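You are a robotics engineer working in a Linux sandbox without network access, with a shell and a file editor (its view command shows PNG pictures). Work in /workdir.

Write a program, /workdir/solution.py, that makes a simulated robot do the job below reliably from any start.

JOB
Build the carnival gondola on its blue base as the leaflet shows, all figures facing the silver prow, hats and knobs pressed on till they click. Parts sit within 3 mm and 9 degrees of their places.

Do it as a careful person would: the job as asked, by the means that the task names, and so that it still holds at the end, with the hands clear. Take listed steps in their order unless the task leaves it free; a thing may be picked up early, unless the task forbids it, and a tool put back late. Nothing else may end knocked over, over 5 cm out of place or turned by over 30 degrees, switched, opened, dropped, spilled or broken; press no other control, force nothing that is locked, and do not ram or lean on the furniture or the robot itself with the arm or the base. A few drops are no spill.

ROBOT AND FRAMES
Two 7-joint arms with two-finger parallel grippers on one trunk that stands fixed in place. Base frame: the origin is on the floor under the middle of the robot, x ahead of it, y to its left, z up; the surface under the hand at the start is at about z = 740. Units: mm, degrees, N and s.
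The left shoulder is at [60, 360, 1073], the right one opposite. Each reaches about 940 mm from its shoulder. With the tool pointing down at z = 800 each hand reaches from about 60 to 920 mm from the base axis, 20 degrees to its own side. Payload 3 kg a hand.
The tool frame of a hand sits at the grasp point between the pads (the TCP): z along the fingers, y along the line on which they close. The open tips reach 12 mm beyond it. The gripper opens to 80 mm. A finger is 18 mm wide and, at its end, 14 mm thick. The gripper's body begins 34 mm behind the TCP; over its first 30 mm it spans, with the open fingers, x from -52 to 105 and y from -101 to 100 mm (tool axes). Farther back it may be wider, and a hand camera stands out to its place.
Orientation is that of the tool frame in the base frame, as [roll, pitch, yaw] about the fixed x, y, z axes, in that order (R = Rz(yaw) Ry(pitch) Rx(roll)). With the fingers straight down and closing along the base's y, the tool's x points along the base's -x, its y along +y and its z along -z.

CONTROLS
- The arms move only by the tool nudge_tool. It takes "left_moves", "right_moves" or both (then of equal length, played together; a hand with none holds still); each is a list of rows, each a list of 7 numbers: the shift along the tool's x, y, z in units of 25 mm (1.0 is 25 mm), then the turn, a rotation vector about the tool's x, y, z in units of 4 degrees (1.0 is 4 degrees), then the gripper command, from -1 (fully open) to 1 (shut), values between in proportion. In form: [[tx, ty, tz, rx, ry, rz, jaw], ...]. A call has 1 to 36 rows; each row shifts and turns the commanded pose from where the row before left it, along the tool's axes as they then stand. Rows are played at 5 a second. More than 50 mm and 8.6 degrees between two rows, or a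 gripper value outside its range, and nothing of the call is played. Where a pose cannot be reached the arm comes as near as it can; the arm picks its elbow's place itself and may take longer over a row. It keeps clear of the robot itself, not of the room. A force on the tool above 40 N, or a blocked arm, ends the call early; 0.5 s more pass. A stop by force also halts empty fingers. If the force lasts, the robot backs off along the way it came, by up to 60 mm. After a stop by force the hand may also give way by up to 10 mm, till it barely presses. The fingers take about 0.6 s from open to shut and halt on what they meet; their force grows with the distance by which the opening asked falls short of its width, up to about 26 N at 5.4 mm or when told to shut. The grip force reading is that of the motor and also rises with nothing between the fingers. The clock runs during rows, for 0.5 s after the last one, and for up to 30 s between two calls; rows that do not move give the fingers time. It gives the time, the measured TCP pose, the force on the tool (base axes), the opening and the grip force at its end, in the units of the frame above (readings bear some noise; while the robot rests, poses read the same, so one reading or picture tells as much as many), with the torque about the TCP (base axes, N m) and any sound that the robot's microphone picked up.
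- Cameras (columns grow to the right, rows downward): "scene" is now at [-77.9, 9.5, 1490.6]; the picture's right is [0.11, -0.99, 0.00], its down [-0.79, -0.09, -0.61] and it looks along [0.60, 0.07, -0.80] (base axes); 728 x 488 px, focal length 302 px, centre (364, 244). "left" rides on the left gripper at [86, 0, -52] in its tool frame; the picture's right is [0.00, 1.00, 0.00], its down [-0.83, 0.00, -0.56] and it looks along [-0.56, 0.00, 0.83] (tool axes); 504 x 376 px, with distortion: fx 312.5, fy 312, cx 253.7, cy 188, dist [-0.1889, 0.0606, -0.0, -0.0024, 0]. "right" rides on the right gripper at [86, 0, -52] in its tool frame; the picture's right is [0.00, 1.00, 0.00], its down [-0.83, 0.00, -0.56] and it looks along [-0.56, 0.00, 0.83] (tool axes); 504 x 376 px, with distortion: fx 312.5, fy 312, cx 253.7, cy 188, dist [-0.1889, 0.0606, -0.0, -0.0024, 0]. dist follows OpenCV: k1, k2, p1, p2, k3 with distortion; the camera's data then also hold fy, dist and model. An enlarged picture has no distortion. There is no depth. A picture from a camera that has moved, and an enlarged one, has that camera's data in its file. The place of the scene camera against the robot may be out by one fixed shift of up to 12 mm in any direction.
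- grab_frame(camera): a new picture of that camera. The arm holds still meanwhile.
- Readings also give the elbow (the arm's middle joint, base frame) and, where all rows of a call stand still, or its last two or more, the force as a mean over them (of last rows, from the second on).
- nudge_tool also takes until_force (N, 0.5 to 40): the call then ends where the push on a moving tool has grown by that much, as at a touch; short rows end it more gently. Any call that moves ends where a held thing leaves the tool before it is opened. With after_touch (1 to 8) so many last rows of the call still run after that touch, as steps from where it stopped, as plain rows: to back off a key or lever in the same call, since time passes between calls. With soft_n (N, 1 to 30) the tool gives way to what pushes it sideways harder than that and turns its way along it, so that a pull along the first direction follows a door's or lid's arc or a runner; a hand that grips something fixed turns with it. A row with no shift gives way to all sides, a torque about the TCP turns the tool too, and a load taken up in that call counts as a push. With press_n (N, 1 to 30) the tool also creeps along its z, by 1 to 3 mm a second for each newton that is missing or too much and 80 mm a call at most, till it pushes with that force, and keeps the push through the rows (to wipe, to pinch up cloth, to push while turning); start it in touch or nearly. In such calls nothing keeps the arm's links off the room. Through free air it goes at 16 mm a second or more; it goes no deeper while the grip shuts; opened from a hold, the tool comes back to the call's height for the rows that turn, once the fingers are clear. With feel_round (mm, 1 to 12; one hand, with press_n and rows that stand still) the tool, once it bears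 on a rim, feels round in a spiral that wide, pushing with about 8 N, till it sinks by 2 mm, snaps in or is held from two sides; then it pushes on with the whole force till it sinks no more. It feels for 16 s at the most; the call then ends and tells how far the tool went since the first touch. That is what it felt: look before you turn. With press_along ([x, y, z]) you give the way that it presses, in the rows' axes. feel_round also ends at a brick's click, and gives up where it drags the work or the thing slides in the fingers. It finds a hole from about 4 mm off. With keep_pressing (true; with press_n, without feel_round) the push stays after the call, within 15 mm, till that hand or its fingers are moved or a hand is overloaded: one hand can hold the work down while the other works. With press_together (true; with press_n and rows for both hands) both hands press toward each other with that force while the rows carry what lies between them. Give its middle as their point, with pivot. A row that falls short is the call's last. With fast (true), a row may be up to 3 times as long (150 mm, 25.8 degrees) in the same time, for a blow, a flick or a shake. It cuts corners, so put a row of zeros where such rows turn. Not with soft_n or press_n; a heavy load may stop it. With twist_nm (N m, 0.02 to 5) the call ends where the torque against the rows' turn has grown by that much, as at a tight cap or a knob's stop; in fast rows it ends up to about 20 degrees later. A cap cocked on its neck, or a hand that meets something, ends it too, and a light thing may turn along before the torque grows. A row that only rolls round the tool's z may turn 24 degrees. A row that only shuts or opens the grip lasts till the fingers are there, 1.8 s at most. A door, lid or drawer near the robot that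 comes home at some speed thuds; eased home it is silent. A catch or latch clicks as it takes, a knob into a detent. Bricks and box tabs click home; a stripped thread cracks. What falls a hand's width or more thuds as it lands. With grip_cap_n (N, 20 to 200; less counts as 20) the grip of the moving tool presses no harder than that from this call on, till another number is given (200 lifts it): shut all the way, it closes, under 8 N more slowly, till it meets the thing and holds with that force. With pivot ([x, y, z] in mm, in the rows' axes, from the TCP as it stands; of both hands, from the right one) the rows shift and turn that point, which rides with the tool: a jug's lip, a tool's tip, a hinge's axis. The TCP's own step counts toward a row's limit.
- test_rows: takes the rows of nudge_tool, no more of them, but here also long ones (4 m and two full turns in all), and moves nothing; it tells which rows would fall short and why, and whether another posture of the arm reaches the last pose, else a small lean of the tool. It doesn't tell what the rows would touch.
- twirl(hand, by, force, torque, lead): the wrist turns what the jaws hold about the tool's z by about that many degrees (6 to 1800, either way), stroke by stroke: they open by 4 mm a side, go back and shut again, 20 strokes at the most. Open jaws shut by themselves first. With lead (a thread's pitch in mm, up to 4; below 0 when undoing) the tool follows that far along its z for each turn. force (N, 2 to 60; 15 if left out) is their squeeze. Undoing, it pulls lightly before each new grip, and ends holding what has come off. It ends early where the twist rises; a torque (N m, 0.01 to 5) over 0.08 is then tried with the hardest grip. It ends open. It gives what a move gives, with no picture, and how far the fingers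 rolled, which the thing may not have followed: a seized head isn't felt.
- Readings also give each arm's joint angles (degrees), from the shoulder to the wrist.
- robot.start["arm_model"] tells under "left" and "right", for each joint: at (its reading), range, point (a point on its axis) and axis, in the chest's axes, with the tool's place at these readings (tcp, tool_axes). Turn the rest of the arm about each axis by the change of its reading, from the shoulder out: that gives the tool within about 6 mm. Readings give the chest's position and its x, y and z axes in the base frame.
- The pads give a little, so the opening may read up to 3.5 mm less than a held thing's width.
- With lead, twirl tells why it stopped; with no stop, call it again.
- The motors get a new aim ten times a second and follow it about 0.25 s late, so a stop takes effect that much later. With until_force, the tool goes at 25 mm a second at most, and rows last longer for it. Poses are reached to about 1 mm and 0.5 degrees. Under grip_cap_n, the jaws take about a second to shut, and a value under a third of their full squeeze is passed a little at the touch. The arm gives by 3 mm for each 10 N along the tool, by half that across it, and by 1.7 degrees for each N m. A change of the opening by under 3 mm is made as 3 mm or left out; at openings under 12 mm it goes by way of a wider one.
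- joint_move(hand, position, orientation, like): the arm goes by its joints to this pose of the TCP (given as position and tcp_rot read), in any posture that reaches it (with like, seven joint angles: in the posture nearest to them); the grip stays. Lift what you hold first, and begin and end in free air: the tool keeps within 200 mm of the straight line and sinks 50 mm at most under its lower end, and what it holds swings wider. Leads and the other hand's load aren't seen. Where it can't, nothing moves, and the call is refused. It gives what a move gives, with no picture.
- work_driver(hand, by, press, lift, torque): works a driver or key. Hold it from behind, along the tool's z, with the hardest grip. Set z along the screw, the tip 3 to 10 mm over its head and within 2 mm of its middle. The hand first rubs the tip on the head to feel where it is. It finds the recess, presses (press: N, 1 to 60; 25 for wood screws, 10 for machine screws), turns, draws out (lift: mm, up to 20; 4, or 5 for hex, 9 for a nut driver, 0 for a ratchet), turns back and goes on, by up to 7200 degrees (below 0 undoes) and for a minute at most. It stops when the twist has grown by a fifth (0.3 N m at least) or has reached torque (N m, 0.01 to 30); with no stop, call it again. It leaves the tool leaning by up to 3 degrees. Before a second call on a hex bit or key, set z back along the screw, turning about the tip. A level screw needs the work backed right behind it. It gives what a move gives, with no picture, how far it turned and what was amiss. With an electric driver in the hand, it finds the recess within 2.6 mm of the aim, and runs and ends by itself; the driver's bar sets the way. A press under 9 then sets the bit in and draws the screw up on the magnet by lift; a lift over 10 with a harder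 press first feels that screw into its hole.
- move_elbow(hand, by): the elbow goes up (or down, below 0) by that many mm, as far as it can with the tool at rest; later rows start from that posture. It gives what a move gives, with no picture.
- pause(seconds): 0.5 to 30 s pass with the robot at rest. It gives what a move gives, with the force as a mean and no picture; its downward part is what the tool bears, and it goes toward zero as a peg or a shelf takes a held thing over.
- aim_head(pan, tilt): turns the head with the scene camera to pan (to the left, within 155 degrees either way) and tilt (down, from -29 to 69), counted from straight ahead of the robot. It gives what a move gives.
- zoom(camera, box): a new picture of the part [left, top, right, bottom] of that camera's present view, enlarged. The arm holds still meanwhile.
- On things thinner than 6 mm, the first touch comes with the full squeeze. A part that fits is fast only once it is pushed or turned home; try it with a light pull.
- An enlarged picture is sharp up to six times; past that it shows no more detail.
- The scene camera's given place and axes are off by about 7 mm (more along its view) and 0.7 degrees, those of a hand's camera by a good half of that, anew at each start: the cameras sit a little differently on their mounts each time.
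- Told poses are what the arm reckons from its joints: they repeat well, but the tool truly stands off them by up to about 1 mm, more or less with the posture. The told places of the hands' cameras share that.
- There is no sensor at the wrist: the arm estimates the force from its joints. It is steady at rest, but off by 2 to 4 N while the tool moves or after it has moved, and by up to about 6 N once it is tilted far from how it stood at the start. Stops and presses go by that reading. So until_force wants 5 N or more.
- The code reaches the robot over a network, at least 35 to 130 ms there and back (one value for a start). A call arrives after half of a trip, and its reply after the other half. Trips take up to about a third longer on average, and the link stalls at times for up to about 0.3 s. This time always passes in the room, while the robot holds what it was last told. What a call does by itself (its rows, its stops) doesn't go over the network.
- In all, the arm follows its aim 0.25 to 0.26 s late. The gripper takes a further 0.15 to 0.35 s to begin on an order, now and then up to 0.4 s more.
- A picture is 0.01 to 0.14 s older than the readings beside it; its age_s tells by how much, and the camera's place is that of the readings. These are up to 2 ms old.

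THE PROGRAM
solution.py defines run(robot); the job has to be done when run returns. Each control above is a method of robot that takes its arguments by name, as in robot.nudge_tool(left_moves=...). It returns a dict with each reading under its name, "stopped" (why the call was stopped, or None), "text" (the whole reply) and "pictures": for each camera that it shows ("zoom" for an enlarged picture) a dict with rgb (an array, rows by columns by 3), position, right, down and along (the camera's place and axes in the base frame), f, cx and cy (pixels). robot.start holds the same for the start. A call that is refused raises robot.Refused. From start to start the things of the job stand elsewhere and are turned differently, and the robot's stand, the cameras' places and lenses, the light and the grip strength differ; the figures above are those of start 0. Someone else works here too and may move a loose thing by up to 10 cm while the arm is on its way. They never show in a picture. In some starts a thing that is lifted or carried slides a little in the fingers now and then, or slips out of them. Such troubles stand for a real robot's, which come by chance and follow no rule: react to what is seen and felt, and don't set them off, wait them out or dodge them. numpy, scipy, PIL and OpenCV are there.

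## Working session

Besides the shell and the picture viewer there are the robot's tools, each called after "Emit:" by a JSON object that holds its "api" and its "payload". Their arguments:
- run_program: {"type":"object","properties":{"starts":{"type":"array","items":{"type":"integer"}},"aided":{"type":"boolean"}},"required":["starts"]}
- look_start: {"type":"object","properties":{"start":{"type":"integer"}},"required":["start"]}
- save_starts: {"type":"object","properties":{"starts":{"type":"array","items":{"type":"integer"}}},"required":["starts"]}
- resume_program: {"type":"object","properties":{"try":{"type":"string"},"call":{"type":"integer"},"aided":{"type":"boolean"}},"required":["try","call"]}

Start 0 reads:
t: 0.0
left_position: [498.5, 334.7, 1031.6]
left_tcp_rot: [-179.9, 0.0, 179.9]
left_wrist_force: [0.0, 0.0, 0.0]
left_moment: [0.0, 0.0, 0.0]
left_width: 80.0
left_gripper_force: 0.0
left_joint angles: [-0.8, -15.9, 4.0, 142.2, 1.5, 53.7, 2.1]
left_elbow: [53.0, 354.0, 1399.2]
right_position: [651.1, -199.5, 1051.7]
right_tcp_rot: [-180.0, 0.0, -179.9]
right_wrist_force: [0.0, 0.0, 0.0]
right_moment: [0.0, 0.0, 0.0]
right_width: 80.0
right_gripper_force: 0.0
right_joint angles: [10.6, 12.1, 5.0, 105.8, -1.2, 62.2, 15.9]
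right_elbow: [202.9, -325.9, 1365.0]
chest position: [0.0, 0.0, 1073.1]
chest axes: [[1.0, 0.0, 0.0], [0.0, 1.0, 0.0], [0.0, 0.0, 1.0]]
head pan, tilt: [6.3, 52.7]
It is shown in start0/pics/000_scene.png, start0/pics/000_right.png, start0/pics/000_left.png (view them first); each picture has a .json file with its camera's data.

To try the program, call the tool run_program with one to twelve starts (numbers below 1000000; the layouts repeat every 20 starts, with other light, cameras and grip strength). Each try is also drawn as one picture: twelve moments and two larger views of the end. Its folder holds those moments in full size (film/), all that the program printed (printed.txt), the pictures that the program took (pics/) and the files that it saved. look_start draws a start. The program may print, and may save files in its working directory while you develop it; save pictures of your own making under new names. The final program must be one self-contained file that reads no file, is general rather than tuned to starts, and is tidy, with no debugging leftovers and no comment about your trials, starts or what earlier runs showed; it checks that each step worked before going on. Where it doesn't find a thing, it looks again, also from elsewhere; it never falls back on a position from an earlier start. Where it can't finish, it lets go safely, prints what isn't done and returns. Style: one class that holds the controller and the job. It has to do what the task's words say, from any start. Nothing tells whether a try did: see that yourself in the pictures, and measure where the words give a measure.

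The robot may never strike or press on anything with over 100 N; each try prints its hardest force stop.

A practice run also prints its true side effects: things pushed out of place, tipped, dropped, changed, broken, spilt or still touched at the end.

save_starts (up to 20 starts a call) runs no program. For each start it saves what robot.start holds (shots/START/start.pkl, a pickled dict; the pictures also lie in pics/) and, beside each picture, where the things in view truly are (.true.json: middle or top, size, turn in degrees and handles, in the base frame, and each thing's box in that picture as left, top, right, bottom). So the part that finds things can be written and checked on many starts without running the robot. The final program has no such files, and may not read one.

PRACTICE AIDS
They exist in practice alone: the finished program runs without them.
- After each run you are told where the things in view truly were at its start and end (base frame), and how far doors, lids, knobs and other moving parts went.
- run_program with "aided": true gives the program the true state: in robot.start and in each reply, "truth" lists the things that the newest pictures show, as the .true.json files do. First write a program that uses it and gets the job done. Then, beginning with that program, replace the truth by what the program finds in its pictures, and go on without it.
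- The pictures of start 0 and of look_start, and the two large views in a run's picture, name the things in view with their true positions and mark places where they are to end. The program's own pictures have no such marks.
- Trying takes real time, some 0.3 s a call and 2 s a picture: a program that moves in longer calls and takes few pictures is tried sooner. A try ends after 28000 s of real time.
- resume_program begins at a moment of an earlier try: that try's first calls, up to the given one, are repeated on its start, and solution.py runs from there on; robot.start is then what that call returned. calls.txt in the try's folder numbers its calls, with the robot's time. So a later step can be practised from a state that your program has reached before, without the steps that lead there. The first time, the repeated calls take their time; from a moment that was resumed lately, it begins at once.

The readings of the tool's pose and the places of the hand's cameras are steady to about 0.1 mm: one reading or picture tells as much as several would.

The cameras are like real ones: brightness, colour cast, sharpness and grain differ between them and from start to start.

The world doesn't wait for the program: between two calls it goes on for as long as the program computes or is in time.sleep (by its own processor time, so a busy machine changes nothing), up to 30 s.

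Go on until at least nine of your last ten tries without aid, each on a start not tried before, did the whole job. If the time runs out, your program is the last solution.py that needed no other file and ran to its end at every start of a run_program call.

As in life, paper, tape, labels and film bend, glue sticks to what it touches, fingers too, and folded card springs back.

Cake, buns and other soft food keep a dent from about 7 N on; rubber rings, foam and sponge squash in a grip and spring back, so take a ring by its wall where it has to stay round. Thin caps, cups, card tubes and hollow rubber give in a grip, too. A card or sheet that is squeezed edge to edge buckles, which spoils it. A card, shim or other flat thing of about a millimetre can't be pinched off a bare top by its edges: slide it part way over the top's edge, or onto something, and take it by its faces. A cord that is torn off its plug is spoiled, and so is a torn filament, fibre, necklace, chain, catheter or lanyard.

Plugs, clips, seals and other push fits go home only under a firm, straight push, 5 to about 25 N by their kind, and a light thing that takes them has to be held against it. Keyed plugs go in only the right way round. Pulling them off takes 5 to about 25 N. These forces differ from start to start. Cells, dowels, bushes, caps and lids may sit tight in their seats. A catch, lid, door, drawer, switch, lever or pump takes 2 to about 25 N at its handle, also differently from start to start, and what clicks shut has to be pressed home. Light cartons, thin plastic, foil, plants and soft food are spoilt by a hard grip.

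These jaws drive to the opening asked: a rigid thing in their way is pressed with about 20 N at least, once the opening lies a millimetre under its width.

```bash
cd /workdir; ls -laR . | head -50; cat start0/pics/*.json; nproc; python3 -V
```

```text
.:
total 16
drwxr-xr-x  4 agent agent 4096 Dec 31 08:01 .
drwxr-xr-x 22 root  root  4096 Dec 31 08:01 ..
drwxr-xr-x  2 agent agent 4096 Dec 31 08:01 pics
drwxr-xr-x  3 agent agent 4096 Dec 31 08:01 start0

./pics:
total 8
drwxr-xr-x 2 agent agent 4096 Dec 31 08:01 .
drwxr-xr-x 4 agent agent 4096 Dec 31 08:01 ..

./start0:
total 12
drwxr-xr-x 3 agent agent 4096 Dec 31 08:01 .
drwxr-xr-x 4 agent agent 4096 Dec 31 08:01 ..
drwxr-xr-x 2 agent agent 4096 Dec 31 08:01 pics

./start0/pics:
total 1048
drwxr-xr-x 2 agent agent   4096 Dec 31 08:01 .
drwxr-xr-x 3 agent agent   4096 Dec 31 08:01 ..
-rw-r--r-- 1 agent agent    270 Jan  1  1970 000_left.json
-rw-r--r-- 1 agent agent 280103 Jan  1  1970 000_left.png
-rw-r--r-- 1 agent agent    272 Jan  1  1970 000_right.json
-rw-r--r-- 1 agent agent 280648 Jan  1  1970 000_right.png
-rw-r--r-- 1 agent agent    192 Jan  1  1970 000_scene.json
-rw-r--r-- 1 agent agent 484755 Jan  1  1970 000_scene.png
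{"position": [412.2, 334.9, 1083.2], "right": [0.0013, 1.0, -0.002], "down": [0.8272, 0.0001, 0.5619], "along": [0.5619, -0.0024, -0.8272], "f": 312.5, "cx": 253.7, "cy": 188.0, "fy": 312.0, "dist": [-0.1889, 0.0606, -0.0, -0.0024, 0], "model": "radial", "age_s": 0.043}{"position": [565.8, -198.4, 1103.5], "right": [-0.0017, 1.0, -0.0005], "down": [0.8273, 0.0017, 0.5618], "along": [0.5618, 0.0005, -0.8273], "f": 312.5, "cx": 253.7, "cy": 188.0, "fy": 312.0, "dist": [-0.1889, 0.0606, -0.0, -0.0024, 0], "model": "radial", "age_s": 0.035}{"position": [-77.9, 9.5, 1490.6], "right": [0.1096, -0.994, 0.0], "down": [-0.7903, -0.0871, -0.6065], "along": [0.6028, 0.0665, -0.7951], "f": 302.1, "cx": 364.0, "cy": 244.0, "age_s": 0.03}2
Python 3.13.15
```

View /workdir/start0/pics/000_scene.png

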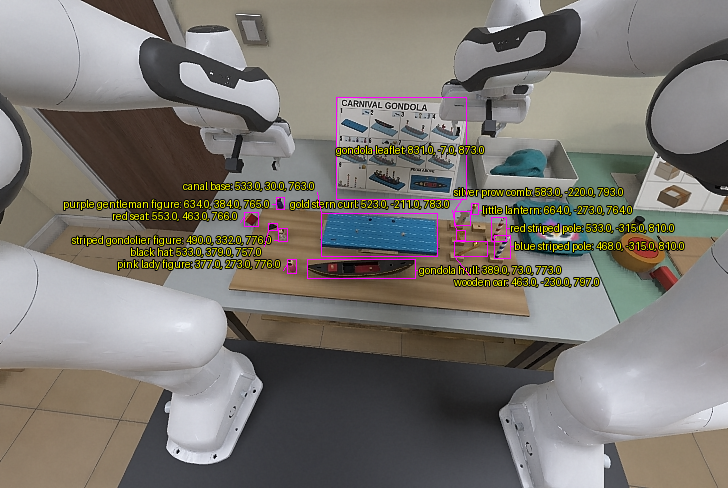

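View /workdir/start0/pics/000_right.png

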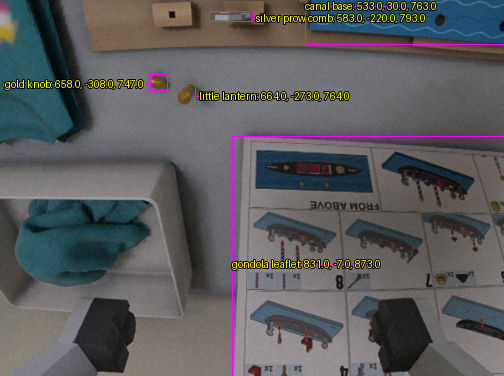

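View /workdir/start0/pics/000_left.png

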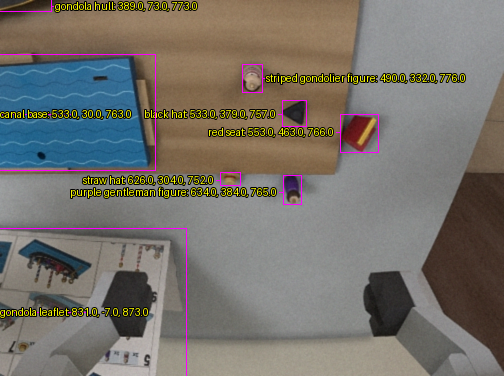

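Emit:
{"api": "save_starts", "payload": {"starts": [0,1,2,3,4,5,6,7,8,9,10,11,12,13,14,15,16,17,18,19]}}

```text
shots/0: start.pkl, pics/000_scene.true.json, pics/000_right.true.json, pics/000_left.true.json
shots/1: start.pkl, pics/000_scene.true.json, pics/000_right.true.json, pics/000_left.true.json
shots/2: start.pkl, pics/000_scene.true.json, pics/000_right.true.json, pics/000_left.true.json
shots/3: start.pkl, pics/000_scene.true.json, pics/000_right.true.json, pics/000_left.true.json
shots/4: start.pkl, pics/000_scene.true.json, pics/000_right.true.json, pics/000_left.true.json
shots/5: start.pkl, pics/000_scene.true.json, pics/000_right.true.json, pics/000_left.true.json
shots/6: start.pkl, pics/000_scene.true.json, pics/000_right.true.json, pics/000_left.true.json
shots/7: start.pkl, pics/000_scene.true.json, pics/000_right.true.json, pics/000_left.true.json
shots/8: start.pkl, pics/000_scene.true.json, pics/000_right.true.json, pics/000_left.true.json
shots/9: start.pkl, pics/000_scene.true.json, pics/000_right.true.json, pics/000_left.true.json
shots/10: start.pkl, pics/000_scene.true.json, pics/000_right.true.json, pics/000_left.true.json
shots/11: start.pkl, pics/000_scene.true.json, pics/000_right.true.json, pics/000_left.true.json
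shots/12: start.pkl, pics/000_scene.true.json, pics/000_right.true.json, pics/000_left.true.json
shots/13: start.pkl, pics/000_scene.true.json, pics/000_right.true.json, pics/000_left.true.json
shots/14: start.pkl, pics/000_scene.true.json, pics/000_right.true.json, pics/000_left.true.json
shots/15: start.pkl, pics/000_scene.true.json, pics/000_right.true.json, pics/000_left.true.json
shots/16: start.pkl, pics/000_scene.true.json, pics/000_right.true.json, pics/000_left.true.json
shots/17: start.pkl, pics/000_scene.true.json, pics/000_right.true.json, pics/000_left.true.json
shots/18: start.pkl, pics/000_scene.true.json, pics/000_right.true.json, pics/000_left.true.json
shots/19: start.pkl, pics/000_scene.true.json, pics/000_right.true.json, pics/000_left.true.json
```

```bash
cd /workdir; ls -R shots | head -30; cat shots/0/pics/*scene*.true.json; python3 -c "import cv2, scipy, numpy; print(cv2.__version__, scipy.__version__, numpy.__version__)"; pip list 2>/dev/null; free -g
```

```text
shots:
0
1
10
11
12
13
14
15
16
17
18
19
2
3
4
5
6
7
8
9

shots/0:
pics
start.pkl

shots/0/pics:
000_left.json
000_left.png
000_left.true.json
{"time_s": 0.0, "things": [{"name": "gondola hull", "centre": [389.0, 73.0, 773.0], "size": [300.0, 50.0, 43.0], "yaw": -81.0, "tilt": 0, "foot_top_z": [751.0, 794.0], "box": [307, 259, 415, 278]}, {"name": "red seat", "centre": [553.0, 463.0, 766.0], "size": [30.0, 34.0, 43.0], "yaw": 57.0, "tilt": 22, "foot_top_z": [740.0, 792.0], "box": [244, 212, 258, 226]}, {"name": "pink lady figure", "centre": [377.0, 273.0, 776.0], "size": [20.0, 20.0, 50.0], "yaw": -52.0, "tilt": 0, "foot_top_z": [751.0, 801.0], "box": [287, 259, 296, 273]}, {"name": "purple gentleman figure", "centre": [634.0, 384.0, 765.0], "size": [20.0, 20.0, 50.0], "yaw": 30.0, "tilt":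 0, "foot_top_z": [740.0, 790.0], "box": [276, 197, 284, 209]}, {"name": "striped gondolier figure", "centre": [490.0, 332.0, 776.0], "size": [20.0, 20.0, 50.0], "yaw": 160.0, "tilt": 0, "foot_top_z": [751.0, 801.0], "box": [278, 228, 287, 241]}, {"name": "silver prow comb", "centre": [583.0, -220.0, 793.0], "size": [33.0, 4.0, 76.0], "yaw": -90.0, "tilt": 2, "foot_top_z": [754.0, 831.0], "box": [454, 211, 470, 225]}, {"name": "gold stern curl", "centre": [523.0, -211.0, 783.0], "size": [26.0, 4.0, 57.0], "yaw": -90.0, "tilt": 0, "foot_top_z": [755.0, 812.0], "box": [456, 230, 465, 240]}, {"name": "wooden oar", "centre": [463.0, -230.0, 797.0], "size": [70.0, 4.0, 86.0], "yaw": -90.0, "tilt": 3, "foot_top_z": [753.0, 842.0], "box": [454, 241, 487, 256]}, {"name": "little lantern", "centre": [664.0, -273.0, 764.0], "size": [15.0, 15.0, 48.0], "yaw": 150.0, "tilt": 0, "foot_top_z": [740.0, 788.0], "box": [471, 203, 478, 214]}, {"name": "red striped pole", "centre": [533.0, -315.0, 810.0], "size": [11.0, 11.0, 110.0], "yaw": -90.0, "tilt": 0, "foot_top_z": [755.0, 865.0], "box": [491, 217, 506, 241]}, {"name": "blue striped pole", "centre": [468.0, -315.0, 810.0], "size": [11.0, 11.0, 110.0], "yaw": -90.0, "tilt": 0, "foot_top_z": [755.0, 865.0], "box": [494, 235, 510, 258]}, {"name": "straw hat", "centre": [626.0, 304.0, 752.0], "size": [26.0, 26.0, 10.0], "yaw": 29.0, "tilt": 35, "foot_top_z": [738.0, 766.0]}, {"name": "black hat", "centre": [533.0, 379.0, 757.0], "size": [25.0, 28.0, 11.0], "yaw": -90.0, "tilt": 0, "foot_top_z": [751.0, 762.0], "box": [268, 223, 277, 230]}, {"name": "gold knob", "centre": [658.0, -308.0, 747.0], "size": [14.0, 14.0, 18.0], "yaw": 66.0, "tilt": 90, "foot_top_z": [740.0, 754.0]}, {"name": "gondola leaflet", "centre": [831.0, -7.0, 873.0],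 "size": [420.0, 193.0, 265.0], "yaw": -92.0, "tilt": 0, "foot_top_z": [740.0, 1005.0], "box": [336, 97, 466, 199]}, {"name": "canal base", "centre": [533.0, 30.0, 763.0], "size": [350.0, 130.0, 24.0], "yaw": -90.0, "tilt": 0, "foot_top_z": [751.0, 775.0], "box": [321, 213, 437, 256]}]}4.12.0 1.16.1 2.3.5
               total        used        free      shared  buff/cache   available
Mem:               3           0           3           0           0           3
Swap:              0           0           0
```

```bash
cd /workdir; cat > /tmp/a.py <<'E'
import pickle, json
d=pickle.load(open('shots/0/start.pkl','rb'))
for k,v in d.items():
    if k=='pictures':
        for c,p in v.items(): print(c,{a:(b if a!='rgb' else b.shape) for a,b in p.items()})
    else: print(k,v)
for s in range(20):
    th={}
    for c in ['scene','left','right']:
        j=json.load(open(f'shots/{s}/pics/000_{c}.true.json'))
        for t in j['things']: th[t['name']]=t
    d=pickle.load(open(f'shots/{s}/start.pkl','rb'))
    print('---',s,d['left_position'],d['right_position'],d['head pan, tilt'], d['chest position'])
    for n,t in sorted(th.items()): print('  ',n.ljust(26),t['centre'],t['size'],t['yaw'],t['tilt'],t['foot_top_z'],{k:v for k,v in t.items() if k not in('name','centre','size','yaw','tilt','foot_top_z','box')} or '')
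E
python3 /tmp/a.py > /tmp/a.txt; head -150 /tmp/a.txt
```

```text
stopped None
text t: 0.0
left_position: [498.5, 334.7, 1031.6]
left_tcp_rot: [-179.9, 0.0, 179.9]
left_wrist_force: [0.0, 0.0, 0.0]
left_moment: [0.0, 0.0, 0.0]
left_width: 80.0
left_gripper_force: 0.0
left_joint angles: [-0.8, -15.9, 4.0, 142.2, 1.5, 53.7, 2.1]
left_elbow: [53.0, 354.0, 1399.2]
right_position: [651.1, -199.5, 1051.7]
right_tcp_rot: [-180.0, 0.0, -179.9]
right_wrist_force: [0.0, 0.0, 0.0]
right_moment: [0.0, 0.0, 0.0]
right_width: 80.0
right_gripper_force: 0.0
right_joint angles: [10.6, 12.1, 5.0, 105.8, -1.2, 62.2, 15.9]
right_elbow: [202.9, -325.9, 1365.0]
chest position: [0.0, 0.0, 1073.1]
chest axes: [[1.0, 0.0, 0.0], [0.0, 1.0, 0.0], [0.0, 0.0, 1.0]]
head pan, tilt: [6.3, 52.7]
t 0.0
left_position [498.5, 334.7, 1031.6]
left_tcp_rot [-179.9, 0.0, 179.9]
left_wrist_force [0.0, 0.0, 0.0]
left_moment [0.0, 0.0, 0.0]
left_width 80.0
left_gripper_force 0.0
left_joint angles [-0.8, -15.9, 4.0, 142.2, 1.5, 53.7, 2.1]
left_elbow [53.0, 354.0, 1399.2]
right_position [651.1, -199.5, 1051.7]
right_tcp_rot [-180.0, 0.0, -179.9]
right_wrist_force [0.0, 0.0, 0.0]
right_moment [0.0, 0.0, 0.0]
right_width 80.0
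right_gripper_force 0.0
right_joint angles [10.6, 12.1, 5.0, 105.8, -1.2, 62.2, 15.9]
right_elbow [202.9, -325.9, 1365.0]
chest position [0.0, 0.0, 1073.1]
chest axes [[1.0, 0.0, 0.0], [0.0, 1.0, 0.0], [0.0, 0.0, 1.0]]
head pan, tilt [6.3, 52.7]
scene {'position': array([ -77.9,    9.5, 1490.6]), 'right': array([ 0.1096, -0.994 ,  0.    ]), 'down': array([-0.7903, -0.0871, -0.6065]), 'along': array([ 0.6028,  0.0665, -0.7951]), 'f': 302.1, 'cx': 364.0, 'cy': 244.0, 'age_s': 0.03, 'rgb': (488, 728, 3)}
right {'position': array([ 565.8, -198.4, 1103.5]), 'right': array([-1.7e-03,  1.0e+00, -5.0e-04]), 'down': array([0.8273, 0.0017, 0.5618]), 'along': array([ 5.618e-01,  5.000e-04, -8.273e-01]), 'f': 312.5, 'cx': 253.7, 'cy': 188.0, 'fy': 312.0, 'dist': array([-0.1889,  0.0606, -0.    , -0.0024,  0.    ]), 'model': 'radial', 'age_s': 0.035, 'rgb': (376, 504, 3)}
left {'position': array([ 412.2,  334.9, 1083.2]), 'right': array([ 0.0013,  1.    , -0.002 ]), 'down': array([8.272e-01, 1.000e-04, 5.619e-01]), 'along': array([ 0.5619, -0.0024, -0.8272]), 'f': 312.5, 'cx': 253.7, 'cy': 188.0, 'fy': 312.0, 'dist': array([-0.1889,  0.0606, -0.    , -0.0024,  0.    ]), 'model': 'radial', 'age_s': 0.043, 'rgb': (376, 504, 3)}
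arm_model {'left': {'at': [-0.77, -15.91, 3.97, 142.2, 1.48, 53.69, 2.09], 'range': [[-164.0, 164.0], [-99.0, 99.0], [-164.0, 164.0], [6.0, 174.0], [-164.0, 164.0], [-33.0, 179.0], [-209.0, 119.0]], 'point': [[60.0, 360.0, 0.0], [60.0, 360.0, 0.0], [-26.6, 358.8, 303.9], [52.6, 354.2, 326.5], [410.5, 338.2, 165.5], [410.5, 338.2, 165.5], [498.4, 334.7, 58.5]], 'axis': [[0.0, 0.0, -1.0], [-0.0135, 0.9999, 0.0], [0.2742, 0.0037, -0.9617], [0.053, 0.9984, 0.019], [-0.8052, 0.0315, 0.5922], [0.0378, 0.9993, -0.0019], [0.0002, 0.0018, 1.0]], 'slides': [False, False, False, False, False, False, False], 'tcp': [498.4, 334.5, -41.5], 'tool_axes': [[-1.0, 0.0012, 0.0002], [0.0012, 1.0, -0.0018], [-0.0002, -0.0018, -1.0]]}, 'right': {'at': [10.58, 12.08, 4.98, 105.77, -1.18, 62.21, 15.88], 'range': [[-164.0, 164.0], [-99.0, 99.0], [-164.0, 164.0], [6.0, 174.0], [-164.0, 164.0], [-33.0, 179.0], [-209.0, 119.0]], 'point': [[60.0, -360.0, 0.0], [60.0, -360.0, 0.0], [125.0, -347.9, 309.0], [202.7, -326.1, 291.8], [566.7, -223.5, 185.7], [566.7, -223.5, 185.7], [651.3, -199.2, 78.6]], 'axis': [[0.0, 0.0, 1.0], [-0.1836, 0.983, 0.0], [0.2058, 0.0384, 0.9779], [-0.2663, 0.9637, 0.0182], [0.8503, 0.2438, -0.4664], [-0.2756, 0.9613, -0.0001], [-0.0001, -0.0001, -1.0]], 'slides': [False, False, False, False, False, False, False], 'tcp': [651.2, -199.3, -21.4], 'tool_axes': [[-1.0, -0.002, 0.0001], [-0.002, 1.0, -0.0001], [-0.0001, -0.0001, -1.0]]}}
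--- 0 [498.5, 334.7, 1031.6] [651.1, -199.5, 1051.7] [6.3, 52.7] [0.0, 0.0, 1073.1]
   black hat                  [533.0, 379.0, 757.0] [25.0, 28.0, 11.0] -90.0 0 [751.0, 762.0] 
   blue striped pole          [468.0, -315.0, 810.0] [11.0, 11.0, 110.0] -90.0 0 [755.0, 865.0] 
   canal base                 [533.0, 30.0, 763.0] [350.0, 130.0, 24.0] -90.0 0 [751.0, 775.0] 
   gold knob                  [658.0, -308.0, 747.0] [14.0, 14.0, 18.0] 66.0 90 [740.0, 754.0] 
   gold stern curl            [523.0, -211.0, 783.0] [26.0, 4.0, 57.0] -90.0 0 [755.0, 812.0] 
   gondola hull               [389.0, 73.0, 773.0] [300.0, 50.0, 43.0] -81.0 0 [751.0, 794.0] 
   gondola leaflet            [831.0, -7.0, 873.0] [420.0, 193.0, 265.0] -92.0 0 [740.0, 1005.0] 
   little lantern             [664.0, -273.0, 764.0] [15.0, 15.0, 48.0] 150.0 0 [740.0, 788.0] 
   pink lady figure           [377.0, 273.0, 776.0] [20.0, 20.0, 50.0] -52.0 0 [751.0, 801.0] 
   purple gentleman figure    [634.0, 384.0, 765.0] [20.0, 20.0, 50.0] 30.0 0 [740.0, 790.0] 
   red seat                   [553.0, 463.0, 766.0] [30.0, 34.0, 43.0] 57.0 22 [740.0, 792.0] 
   red striped pole           [533.0, -315.0, 810.0] [11.0, 11.0, 110.0] -90.0 0 [755.0, 865.0] 
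   silver prow comb           [583.0, -220.0, 793.0] [33.0, 4.0, 76.0] -90.0 2 [754.0, 831.0] 
   straw hat                  [626.0, 304.0, 752.0] [26.0, 26.0, 10.0] 29.0 35 [738.0, 766.0] 
   striped gondolier figure   [490.0, 332.0, 776.0] [20.0, 20.0, 50.0] 160.0 0 [751.0, 801.0] 
   wooden oar                 [463.0, -230.0, 797.0] [70.0, 4.0, 86.0] -90.0 3 [753.0, 842.0] 
--- 1 [408.5, 44.0, 1096.8] [411.3, -325.4, 1086.9] [-2.5, 49.8] [-0.1, 0.0, 1073.0]
   black hat                  [583.0, 229.0, 757.0] [25.0, 28.0, 11.0] -90.0 0 [751.0, 762.0] 
   blue striped pole          [518.0, -465.0, 810.0] [11.0, 11.0, 110.0] -90.0 0 [755.0, 865.0] 
   gold knob                  [606.0, -404.0, 758.0] [14.0, 14.0, 18.0] -26.0 90 [750.0, 766.0] 
   gold stern curl            [573.0, -360.0, 783.0] [26.0, 4.0, 57.0] -90.0 0 [755.0, 812.0] 
   gondola hull               [446.0, -120.0, 773.0] [300.0, 50.0, 43.0] -90.0 0 [751.0, 794.0] 
   gondola work board         [508.0, -120.0, 754.0] [820.0, 320.0, 28.0] -90.0 0 [740.0, 768.0] 
   little lantern             [485.0, -339.0, 775.0] [15.0, 15.0, 48.0] 131.0 0 [751.0, 799.0] 
   pink lady figure           [679.0, 96.0, 765.0] [20.0, 20.0, 50.0] 124.0 0 [740.0, 790.0] 
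   purple gentleman figure    [404.0, 81.0, 776.0] [20.0, 20.0, 50.0] 56.0 0 [751.0, 801.0] 
   red seat                   [587.0, 309.0, 767.0] [30.0, 34.0, 43.0] 125.0 19 [739.0, 795.0] 
   red striped pole           [583.0, -465.0, 810.0] [11.0, 11.0, 110.0] -90.0 0 [755.0, 865.0] 
   silver prow comb           [633.0, -369.0, 793.0] [33.0, 4.0, 76.0] -90.0 2 [754.0, 831.0] 
   straw hat                  [404.0, 140.0, 756.0] [26.0, 26.0, 10.0] -14.0 0 [751.0, 761.0] 
   striped gondolier figure   [462.0, 245.0, 776.0] [20.0, 20.0, 50.0] -105.0 0 [751.0, 801.0] 
   wooden oar                 [513.0, -379.0, 797.0] [70.0, 4.0, 86.0] -90.0 3 [753.0, 842.0] 
--- 2 [628.8, 231.2, 1048.1] [496.7, -209.9, 1014.3] [-4.8, 53.9] [-0.1, 0.1, 1073.2]
   black hat                  [533.0, 329.0, 757.0] [25.0, 28.0, 11.0] -90.0 0 [751.0, 762.0] 
   blue striped pole          [468.0, -365.0, 810.0] [11.0, 11.0, 110.0] -90.0 0 [755.0, 865.0] 
   canal base                 [533.0, -20.0, 763.0] [350.0, 130.0, 24.0] -90.0 0 [751.0, 775.0] 
   gold knob                  [429.0, -255.0, 758.0] [14.0, 14.0, 18.0] -157.0 90 [751.0, 765.0] 
   gold stern curl            [523.0, -261.0, 783.0] [26.0, 4.0, 57.0] -90.0 0 [755.0, 812.0] 
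   gondola hull               [396.0, -20.0, 773.0] [300.0, 50.0, 43.0] -90.0 0 [751.0, 794.0] 
   little lantern             [615.0, -318.0, 775.0] [15.0, 15.0, 48.0] -77.0 0 [751.0, 799.0] 
   pink lady figure           [435.0, 333.0, 776.0] [20.0, 20.0, 50.0] 91.0 0 [751.0, 801.0] 
   purple gentleman figure    [328.0, 161.0, 776.0] [20.0, 20.0, 50.0] 84.0 0 [751.0, 801.0] 
   red seat                   [417.0, 293.0, 772.0] [30.0, 34.0, 43.0] -96.0 0 [751.0, 794.0] 
   red striped pole           [533.0, -365.0, 810.0] [11.0, 11.0, 110.0] -90.0 0 [755.0, 865.0] 
   silver prow comb           [583.0, -270.0, 793.0] [33.0, 4.0, 76.0] -90.0 2 [754.0, 831.0] 
   straw hat                  [600.0, 244.0, 756.0] [26.0, 26.0, 10.0] 1.0 0 [751.0, 761.0] 
   striped gondolier figure   [339.0, 77.0, 776.0] [20.0, 20.0, 50.0] -129.0 0 [751.0, 801.0] 
   wooden oar                 [463.0, -280.0, 797.0] [70.0, 4.0, 86.0] -90.0 3 [753.0, 842.0] 
--- 3 [523.6, 209.3, 1070.1] [648.9, -197.3, 1076.8] [4.7, 51.8] [0.0, 0.1, 1073.0]
   black hat                  [533.0, 379.0, 757.0] [25.0, 28.0, 11.0] -90.0 0 [751.0, 762.0] 
   blue striped pole          [468.0, -315.0, 810.0] [11.0, 11.0, 110.0] -90.0 0 [755.0, 865.0] 
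   canal base                 [533.0, 30.0, 763.0] [350.0, 130.0, 24.0] -90.0 0 [751.0, 775.0] 
   gold knob                  [508.0, -308.0, 758.0] [14.0, 14.0, 18.0] -34.0 90 [751.0, 765.0] 
   gold stern curl            [523.0, -210.0, 783.0] [26.0, 4.0, 57.0] -90.0 0 [755.0, 812.0] 
   gondola hull               [396.0, 30.0, 773.0] [300.0, 50.0, 43.0] -90.0 0 [751.0, 794.0] 
   gondola work board         [458.0, 30.0, 754.0] [820.0, 320.0, 28.0] -90.0 0 [740.0, 768.0] 
   little lantern             [560.0, -247.0, 775.0] [15.0, 15.0, 48.0] -72.0 0 [751.0, 799.0] 
   pink lady figure           [608.0, 283.0, 776.0] [20.0, 20.0, 50.0] 97.0 0 [751.0, 801.0] 
   purple gentleman figure    [452.0, 313.0, 776.0] [20.0, 20.0, 50.0] -73.0 0 [751.0, 801.0] 
   red seat                   [653.0, 357.0, 755.0] [30.0, 34.0, 43.0] 134.0 90 [740.0, 770.0] 
   red striped pole           [533.0, -315.0, 810.0] [11.0, 11.0, 110.0] -90.0 0 [755.0, 865.0] 
   silver prow comb           [583.0, -219.0, 793.0] [33.0, 4.0, 76.0] -90.0 2 [754.0, 831.0] 
   straw hat                  [324.0, 204.0, 756.0] [26.0, 26.0, 10.0] -28.0 0 [751.0, 761.0] 
   striped gondolier figure   [532.0, 461.0, 765.0] [20.0, 20.0, 50.0] 27.0 0 [740.0, 790.0] 
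   wooden oar                 [463.0, -229.0, 797.0] [70.0, 4.0, 86.0] -90.0 3 [753.0, 842.0] 
--- 4 [522.5, 170.3, 1100.1] [564.7, -194.7, 1055.7] [1.1, 48.8] [-0.1, 0.1, 1073.1]
   black hat                  [633.0, 329.0, 757.0] [25.0, 28.0, 11.0] -90.0 0 [751.0, 762.0] 
   blue striped pole          [568.0, -365.0, 810.0] [11.0, 11.0, 110.0] -90.0 0 [755.0, 865.0] 
   gold knob                  [619.0, -334.0, 758.0] [14.0, 14.0, 18.0] 66.0 90 [751.0, 765.0] 
   gold stern curl            [623.0, -260.0, 783.0] [26.0, 4.0, 57.0] -90.0 0 [755.0, 812.0] 
   gondola hull               [496.0, -20.0, 773.0] [300.0, 50.0, 43.0] -90.0 0 [751.0, 794.0] 
   gondola work board         [558.0, -20.0, 754.0] [820.0, 320.0, 28.0] -90.0 0 [740.0, 768.0] 
   little lantern             [735.0, -355.0, 764.0] [15.0, 15.0, 48.0] -20.0 0 [740.0, 788.0] 
   pink lady figure           [652.0, 202.0, 776.0] [20.0, 20.0, 50.0] 104.0 0 [751.0, 801.0] 
   purple gentleman figure    [640.0, 385.0, 776.0] [20.0, 20.0, 50.0] -23.0 0 [751.0, 801.0] 
   red seat                   [438.0, 119.0, 772.0] [30.0, 34.0, 43.0] 6.0 0 [751.0, 794.0] 
   red striped pole           [633.0, -365.0, 810.0] [11.0, 11.0, 110.0] -90.0 0 [755.0, 865.0] 
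   silver prow comb           [683.0, -269.0, 793.0] [33.0, 4.0, 76.0] -90.0 2 [754.0, 831.0] 
   straw hat                  [600.0, 226.0, 756.0] [26.0, 26.0, 10.0] 97.0 0 [751.0, 761.0] 
   striped gondolier figure   [536.0, 295.0, 776.0] [20.0, 20.0, 50.0] -150.0 0 [751.0, 801.0] 
   wooden oar                 [563.0, -279.0, 797.0] [70.0, 4.0, 86.0] -90.0 3 [753.0, 842.0] 
--- 5 [602.4, 351.6, 1071.1] [492.4, -150.8, 1002.1] [2.2, 51.3] [-0.0, 0.0, 1073.1]
   black hat                  [533.0, 379.0, 757.0] [25.0, 28.0, 11.0] -90.0 0 [751.0, 762.0] 
   blue striped pole          [468.0, -315.0, 810.0] [11.0, 11.0, 110.0] -90.0 0 [755.0, 865.0] 
   canal base                 [533.0, 30.0, 763.0] [350.0, 130.0, 24.0] -90.0 0 [751.0, 775.0] 
   gold knob                  [499.0, -268.0, 758.0] [14.0, 14.0, 18.0] 84.0 90 [751.0, 765.0] 
   gold stern curl            [523.0, -210.0, 783.0] [26.0, 4.0, 57.0] -90.0 0 [755.0, 812.0] 
   gondola hull               [396.0, 30.0, 773.0] [300.0, 50.0, 43.0] -90.0 0 [751.0, 794.0] 
   little lantern             [551.0, -246.0, 775.0] [15.0, 15.0, 48.0] 88.0 0 [751.0, 799.0] 
   pink lady figure           [464.0, 439.0, 776.0] [20.0, 20.0, 50.0] 169.0 0 [751.0, 801.0] 
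   purple gentleman figure    [383.0, 253.0, 776.0] [20.0, 20.0, 50.0] -87.0 0 [751.0, 801.0] 
   red seat                   [421.0, 310.0, 772.0] [30.0, 34.0, 43.0] 38.0 0 [751.0, 794.0] 
   red striped pole           [533.0, -315.0, 810.0] [11.0, 11.0, 110.0] -90.0 0 [755.0, 865.0] 
   silver prow comb           [583.0, -219.0, 793.0] [33.0, 4.0, 76.0] -90.0 2 [754.0, 831.0] 
   straw hat                  [684.0, 266.0, 745.0] [26.0, 26.0, 10.0] 42.0 0 [740.0, 750.0] 
   striped gondolier figure   [652.0, 387.0, 749.0] [20.0, 20.0, 50.0] -90.0 93 [736.0, 762.0] 
   wooden oar                 [463.0, -229.0, 797.0] [70.0, 4.0, 86.0] -90.0 3 [753.0, 842.0] 
--- 6 [559.0, 276.0, 1086.0] [599.0, -262.6, 1028.2] [-1.6, 52.3] [0.1, -0.1, 1073.2]
   black hat                  [533.0, 329.0, 757.0] [25.0, 28.0, 11.0] -90.0 0 [751.0, 762.0] 
   blue striped pole          [468.0, -365.0, 810.0] [11.0, 11.0, 110.0] -90.0 0 [755.0, 865.0] 
   canal base                 [533.0, -20.0, 763.0] [350.0, 130.0, 24.0] -90.0 0 [751.0, 775.0] 
   gold knob                  [433.0, -362.0, 758.0] [14.0, 14.0, 18.0] 169.0 90 [751.0, 765.0] 
   gold stern curl            [523.0, -260.0, 783.0] [26.0, 4.0, 57.0] -90.0 0 [755.0, 812.0] 
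   gondola hull               [396.0, -20.0, 773.0] [300.0, 50.0, 43.0] -90.0 0 [751.0, 794.0] 
```

```bash
cd /workdir; cat > /tmp/a.py <<'E'
import pickle, json
A={}
for s in range(20):
    th={}
    for c in ['scene','left','right']:
        j=json.load(open(f'shots/{s}/pics/000_{c}.true.json'))
        for t in j['things']: th[t['name']]=t
    for n,t in th.items(): A.setdefault(n,{})[s]=t
for n in A:
    if n in ('red striped pole','gold stern curl','silver prow comb','wooden oar'): continue
    print(n, next(iter(A[n].values()))['size'])
    print('  '+'; '.join(f"{s}:{','.join(str(int(v)) for v in t['centre'])} y{int(t['yaw'])}"+(f" t{t['tilt']}" if t['tilt'] else '') for s,t in A[n].items()))
E
python3 /tmp/a.py
cat > solution.py <<'E'
def run(robot):
    robot.zoom(camera="scene", box=[330,92,475,200])
    for box in ([334,105,404,152],[398,105,468,152],[334,135,404,182],[398,135,468,182],[334,160,404,200],[398,160,468,200]):
        robot.zoom(camera="scene", box=box)
    robot.zoom(camera="scene", box=[300,200,445,290])
    robot.zoom(camera="scene", box=[220,185,340,285])
    robot.zoom(camera="scene", box=[430,190,550,280])
E
```

```text
gondola hull [300.0, 50.0, 43.0]
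  0:389,73,773 y-81; 1:446,-120,773 y-90; 2:396,-20,773 y-90; 3:396,30,773 y-90; 4:496,-20,773 y-90; 5:396,30,773 y-90; 6:396,-20,773 y-90; 7:396,-20,773 y-90; 8:396,-20,773 y-90; 9:446,-20,773 y-90; 10:552,-52,773 y-84; 11:396,80,773 y-90; 12:383,-158,773 y89; 13:396,-20,773 y-90; 14:496,-70,773 y-90; 15:404,42,773 y93; 16:396,-70,773 y-90; 17:396,-20,773 y-90; 18:496,-20,773 y-90; 19:376,-128,773 y104
red seat [30.0, 34.0, 43.0]
  0:553,463,766 y57 t22; 1:587,309,767 y125 t19; 2:417,293,772 y-96; 3:653,357,755 y134 t90; 4:438,119,772 y6; 5:421,310,772 y38; 6:444,381,772 y-106; 7:338,163,772 y-88; 8:595,358,772 y-98; 9:531,263,772 y-99; 10:726,200,772 y-117; 11:340,340,772 y158; 12:528,265,772 y-8; 13:402,204,772 y144; 14:660,363,761 y122; 15:634,243,768 y-125 t22; 16:659,144,761 y-64; 17:392,278,772 y26; 18:742,279,761 y-6; 19:362,174,772 y-70
pink lady figure [20.0, 20.0, 50.0]
  0:377,273,776 y-52; 1:679,96,765 y124; 2:435,333,776 y91; 3:608,283,776 y97; 4:652,202,776 y104; 5:464,439,776 y169; 6:310,5,776 y9; 7:408,336,776 y-9; 8:344,205,776 y-131; 9:706,248,749 y93 t93; 10:489,-107,776 y-88; 11:655,296,765 y-155; 12:346,136,776 y94; 13:594,317,776 y42; 14:576,336,776 y-46; 15:480,409,765 y33; 16:327,-63,776 y-6; 17:606,221,776 y152; 18:445,3,776 y-93; 19:581,320,776 y104
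purple gentleman figure [20.0, 20.0, 50.0]
  0:634,384,765 y30; 1:404,81,776 y56; 2:328,161,776 y84; 3:452,313,776 y-73; 4:640,385,776 y-23; 5:383,253,776 y-87; 6:616,248,776 y65; 7:509,226,776 y-122; 8:434,343,776 y-154; 9:442,273,776 y2; 10:572,307,776 y-21; 11:317,128,776 y-100; 12:655,358,749 y-93 t93; 13:668,209,765 y-21; 14:551,269,776 y9; 15:310,4,776 y-133; 16:364,161,776 y153; 17:340,122,776 y-110; 18:436,183,776 y85; 19:376,234,776 y61
striped gondolier figure [20.0, 20.0, 50.0]
  0:490,332,776 y160; 1:462,245,776 y-105; 2:339,77,776 y-129; 3:532,461,765 y27; 4:536,295,776 y-150; 5:652,387,749 y-90 t93; 6:339,230,776 y103; 7:534,294,776 y-179; 8:334,8,776 y-123; 9:417,213,776 y-118; 10:780,161,765 y117; 11:528,479,776 y-93; 12:436,262,776 y-42; 13:416,277,776 y-83; 14:686,156,776 y-113; 15:327,162,776 y-71; 16:432,240,776 y-83; 17:455,266,776 y-78; 18:548,316,776 y95; 19:635,199,765 y-33
little lantern [15.0, 15.0, 48.0]
  0:664,-273,764 y150; 1:485,-339,775 y131; 2:615,-318,775 y-77; 3:560,-247,775 y-72; 4:735,-355,764 y-20; 5:551,-246,775 y88; 6:672,-302,764 y-153; 7:655,-231,764 y-178; 8:661,-249,764 y-67; 9:676,-351,764 y-142; 10:756,-417,775 y-55; 11:646,-203,764 y142; 12:655,-298,764 y166; 13:630,-332,764 y-131; 14:751,-419,764 y-78; 15:648,-308,764 y161; 16:436,-410,775 y-23; 17:615,-350,775 y101; 18:730,-251,764 y-74; 19:512,-338,775 y-79
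blue striped pole [11.0, 11.0, 110.0]
  0:468,-315,810 y-90; 1:518,-465,810 y-90; 2:468,-365,810 y-90; 3:468,-315,810 y-90; 4:568,-365,810 y-90; 5:468,-315,810 y-90; 6:468,-365,810 y-90; 7:468,-365,810 y-90; 8:468,-365,810 y-90; 9:518,-365,810 y-90; 10:618,-415,810 y-90; 11:468,-265,810 y-90; 12:468,-365,810 y-90; 13:468,-365,810 y-90; 14:568,-415,810 y-90; 15:468,-365,810 y-90; 16:468,-415,810 y-90; 17:468,-365,810 y-90; 18:568,-365,810 y-90; 19:468,-365,810 y-90
straw hat [26.0, 26.0, 10.0]
  0:626,304,752 y29 t35; 1:404,140,756 y-14; 2:600,244,756 y1; 3:324,204,756 y-28; 4:600,226,756 y97; 5:684,266,745 y42; 6:705,313,745 y-136; 7:407,259,756 y175; 8:665,260,745 y-116; 9:612,229,756 y153; 10:764,267,756 y-21; 11:327,76,756 y-131; 12:684,297,745 y162; 13:587,366,756 y-59; 14:826,247,745 y108; 15:434,320,756 y101; 16:362,117,756 y-135; 17:471,354,756 y103; 18:676,195,756 y121; 19:430,305,756 y83
black hat [25.0, 28.0, 11.0]
  0:533,379,757 y-90; 1:583,229,757 y-90; 2:533,329,757 y-90; 3:533,379,757 y-90; 4:633,329,757 y-90; 5:533,379,757 y-90; 6:533,329,757 y-90; 7:533,329,757 y-90; 8:533,329,757 y-90; 9:583,329,757 y-90; 10:683,279,757 y-90; 11:533,429,757 y-90; 12:533,329,757 y-90; 13:533,329,757 y-90; 14:633,279,757 y-90; 15:533,329,757 y-90; 16:533,279,757 y-90; 17:533,329,757 y-90; 18:633,329,757 y-90; 19:533,329,757 y-90
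gold knob [14.0, 14.0, 18.0]
  0:658,-308,747 y66 t90; 1:606,-404,758 y-26 t90; 2:429,-255,758 y-157 t90; 3:508,-308,758 y-34 t90; 4:619,-334,758 y66 t90; 5:499,-268,758 y84 t90; 6:433,-362,758 y169 t90; 7:546,-277,758 y121 t90; 8:551,-229,758 y-19 t90; 9:443,-285,760 y-90; 10:669,-388,758 y-19 t90; 11:403,-240,758 y27 t90; 12:536,-333,758 y176 t90; 13:371,-251,758 y-16 t90; 14:516,-289,758 y-2 t90; 15:530,-308,758 y35 t90; 16:563,-381,758 y95 t90; 17:564,-357,758 y-83 t90; 18:494,-334,758 y81 t90; 19:496,-310,758 y-95 t90
gondola leaflet [420.0, 193.0, 265.0]
  0:831,-7,873 y-92; 12:785,1,873 y-76; 15:783,-36,873 y-89
canal base [350.0, 130.0, 24.0]
  0:533,30,763 y-90; 2:533,-20,763 y-90; 3:533,30,763 y-90; 5:533,30,763 y-90; 6:533,-20,763 y-90; 7:533,-20,763 y-90; 8:533,-20,763 y-90; 10:683,-70,763 y-90; 11:533,80,763 y-90; 12:533,-20,763 y-90; 13:533,-20,763 y-90; 15:533,-20,763 y-90; 16:533,-70,763 y-90; 18:633,-20,763 y-90; 19:533,-20,763 y-90
gondola work board [820.0, 320.0, 28.0]
  1:508,-120,754 y-90; 3:458,30,754 y-90; 4:558,-20,754 y-90; 14:558,-70,754 y-90
folded teal t-shirt [189.0, 229.0, 21.0]
  9:663,-555,771 y-89; 17:613,-555,771 y-89; 19:613,-554,771 y-89
```

Emit:
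{"api": "run_program", "payload": {"starts": [0], "aided": true}}

```text
start 0: the program ran to its end; ended at 0 s after 10 calls; force stops 0; side effects: none; picture: runs/002_start0/film.png
truly, at the start (base frame, mm): gondola hull middle [389.0, 73.0, 773.0], turned -81.0 degrees; red seat middle [553.0, 463.0, 766.0], turned 57.0 degrees; pink lady figure middle [377.0, 273.0, 776.0], turned -52.0 degrees; purple gentleman figure middle [634.0, 384.0, 765.0], turned 30.0 degrees; striped gondolier figure middle [490.0, 332.0, 776.0], turned 160.0 degrees; silver prow comb middle [583.0, -220.0, 793.0], turned -90.0 degrees; gold stern curl middle [523.0, -211.0, 783.0], turned -90.0 degrees; wooden oar middle [463.0, -230.0, 797.0], turned -90.0 degrees; little lantern middle [664.0, -273.0, 764.0], turned 150.0 degrees; red striped pole middle [533.0, -315.0, 810.0], turned -90.0 degrees; blue striped pole middle [468.0, -315.0, 810.0], turned -90.0 degrees; straw hat middle [626.0, 304.0, 752.0], turned 29.0 degrees; black hat middle [533.0, 379.0, 757.0], turned -90.0 degrees; gold knob middle [658.0, -308.0, 747.0], turned 66.0 degrees; gondola leaflet middle [831.0, -7.0, 873.0], turned -92.0 degrees; canal base middle [533.0, 30.0, 763.0], turned -90.0 degrees
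truly, at the end (base frame, mm): gondola hull middle [389.0, 73.0, 773.0], turned -81.0 degrees; red seat middle [553.0, 463.0, 766.0], turned 57.0 degrees; pink lady figure middle [377.0, 273.0, 776.0], turned -52.0 degrees; purple gentleman figure middle [634.0, 384.0, 765.0], turned 30.0 degrees; striped gondolier figure middle [490.0, 332.0, 776.0], turned 160.0 degrees; silver prow comb middle [583.0, -220.0, 793.0], turned -90.0 degrees; gold stern curl middle [523.0, -211.0, 783.0], turned -90.0 degrees; wooden oar middle [463.0, -230.0, 797.0], turned -90.0 degrees; little lantern middle [664.0, -273.0, 764.0], turned 150.0 degrees; red striped pole middle [533.0, -315.0, 810.0], turned -90.0 degrees; blue striped pole middle [468.0, -315.0, 810.0], turned -90.0 degrees; straw hat middle [626.0, 304.0, 752.0], turned 29.0 degrees; black hat middle [533.0, 379.0, 757.0], turned -90.0 degrees; gold knob middle [658.0, -308.0, 747.0], turned 66.0 degrees; gold knob middle [519.0, -263.0, 758.0], turned -109.0 degrees; gondola leaflet middle [831.0, -7.0, 873.0], turned -92.0 degrees
```

```bash
cd /workdir; ls -R runs/002_start0; cat runs/002_start0/calls.txt; cat runs/002_start0/pics/001*.json
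```

```text
runs/002_start0:
calls.txt
film
film.png
pics
printed.txt
solution.py

runs/002_start0/film:
00_0s.png
01_0s.png
02_0s.png
03_0s.png
04_0s.png
05_0s.png
06_0s.png
07_0s.png
08_0s.png
09_0s.png
10_0s.png
11_0s.png

runs/002_start0/pics:
000_left.json
000_left.png
000_right.json
000_right.png
000_scene.json
000_scene.png
001_zoom.json
001_zoom.png
002_zoom.json
002_zoom.png
003_zoom.json
003_zoom.png
004_zoom.json
004_zoom.png
005_zoom.json
005_zoom.png
006_zoom.json
006_zoom.png
007_zoom.json
007_zoom.png
008_zoom.json
008_zoom.png
009_zoom.json
009_zoom.png
010_zoom.json
010_zoom.png
1 0.0 s zoom
2 0.1 s zoom
3 0.1 s zoom
4 0.2 s zoom
5 0.2 s zoom
6 0.3 s zoom
7 0.3 s zoom
8 0.4 s zoom
9 0.4 s zoom
10 0.5 s zoom
{"position": [-77.9, 9.5, 1490.6], "right": [0.1096, -0.994, 0.0], "down": [-0.7903, -0.0871, -0.6065], "along": [0.6028, 0.0665, -0.7951], "f": 1365.0, "cx": 190.0, "cy": 686.8, "age_s": 0.026}
```

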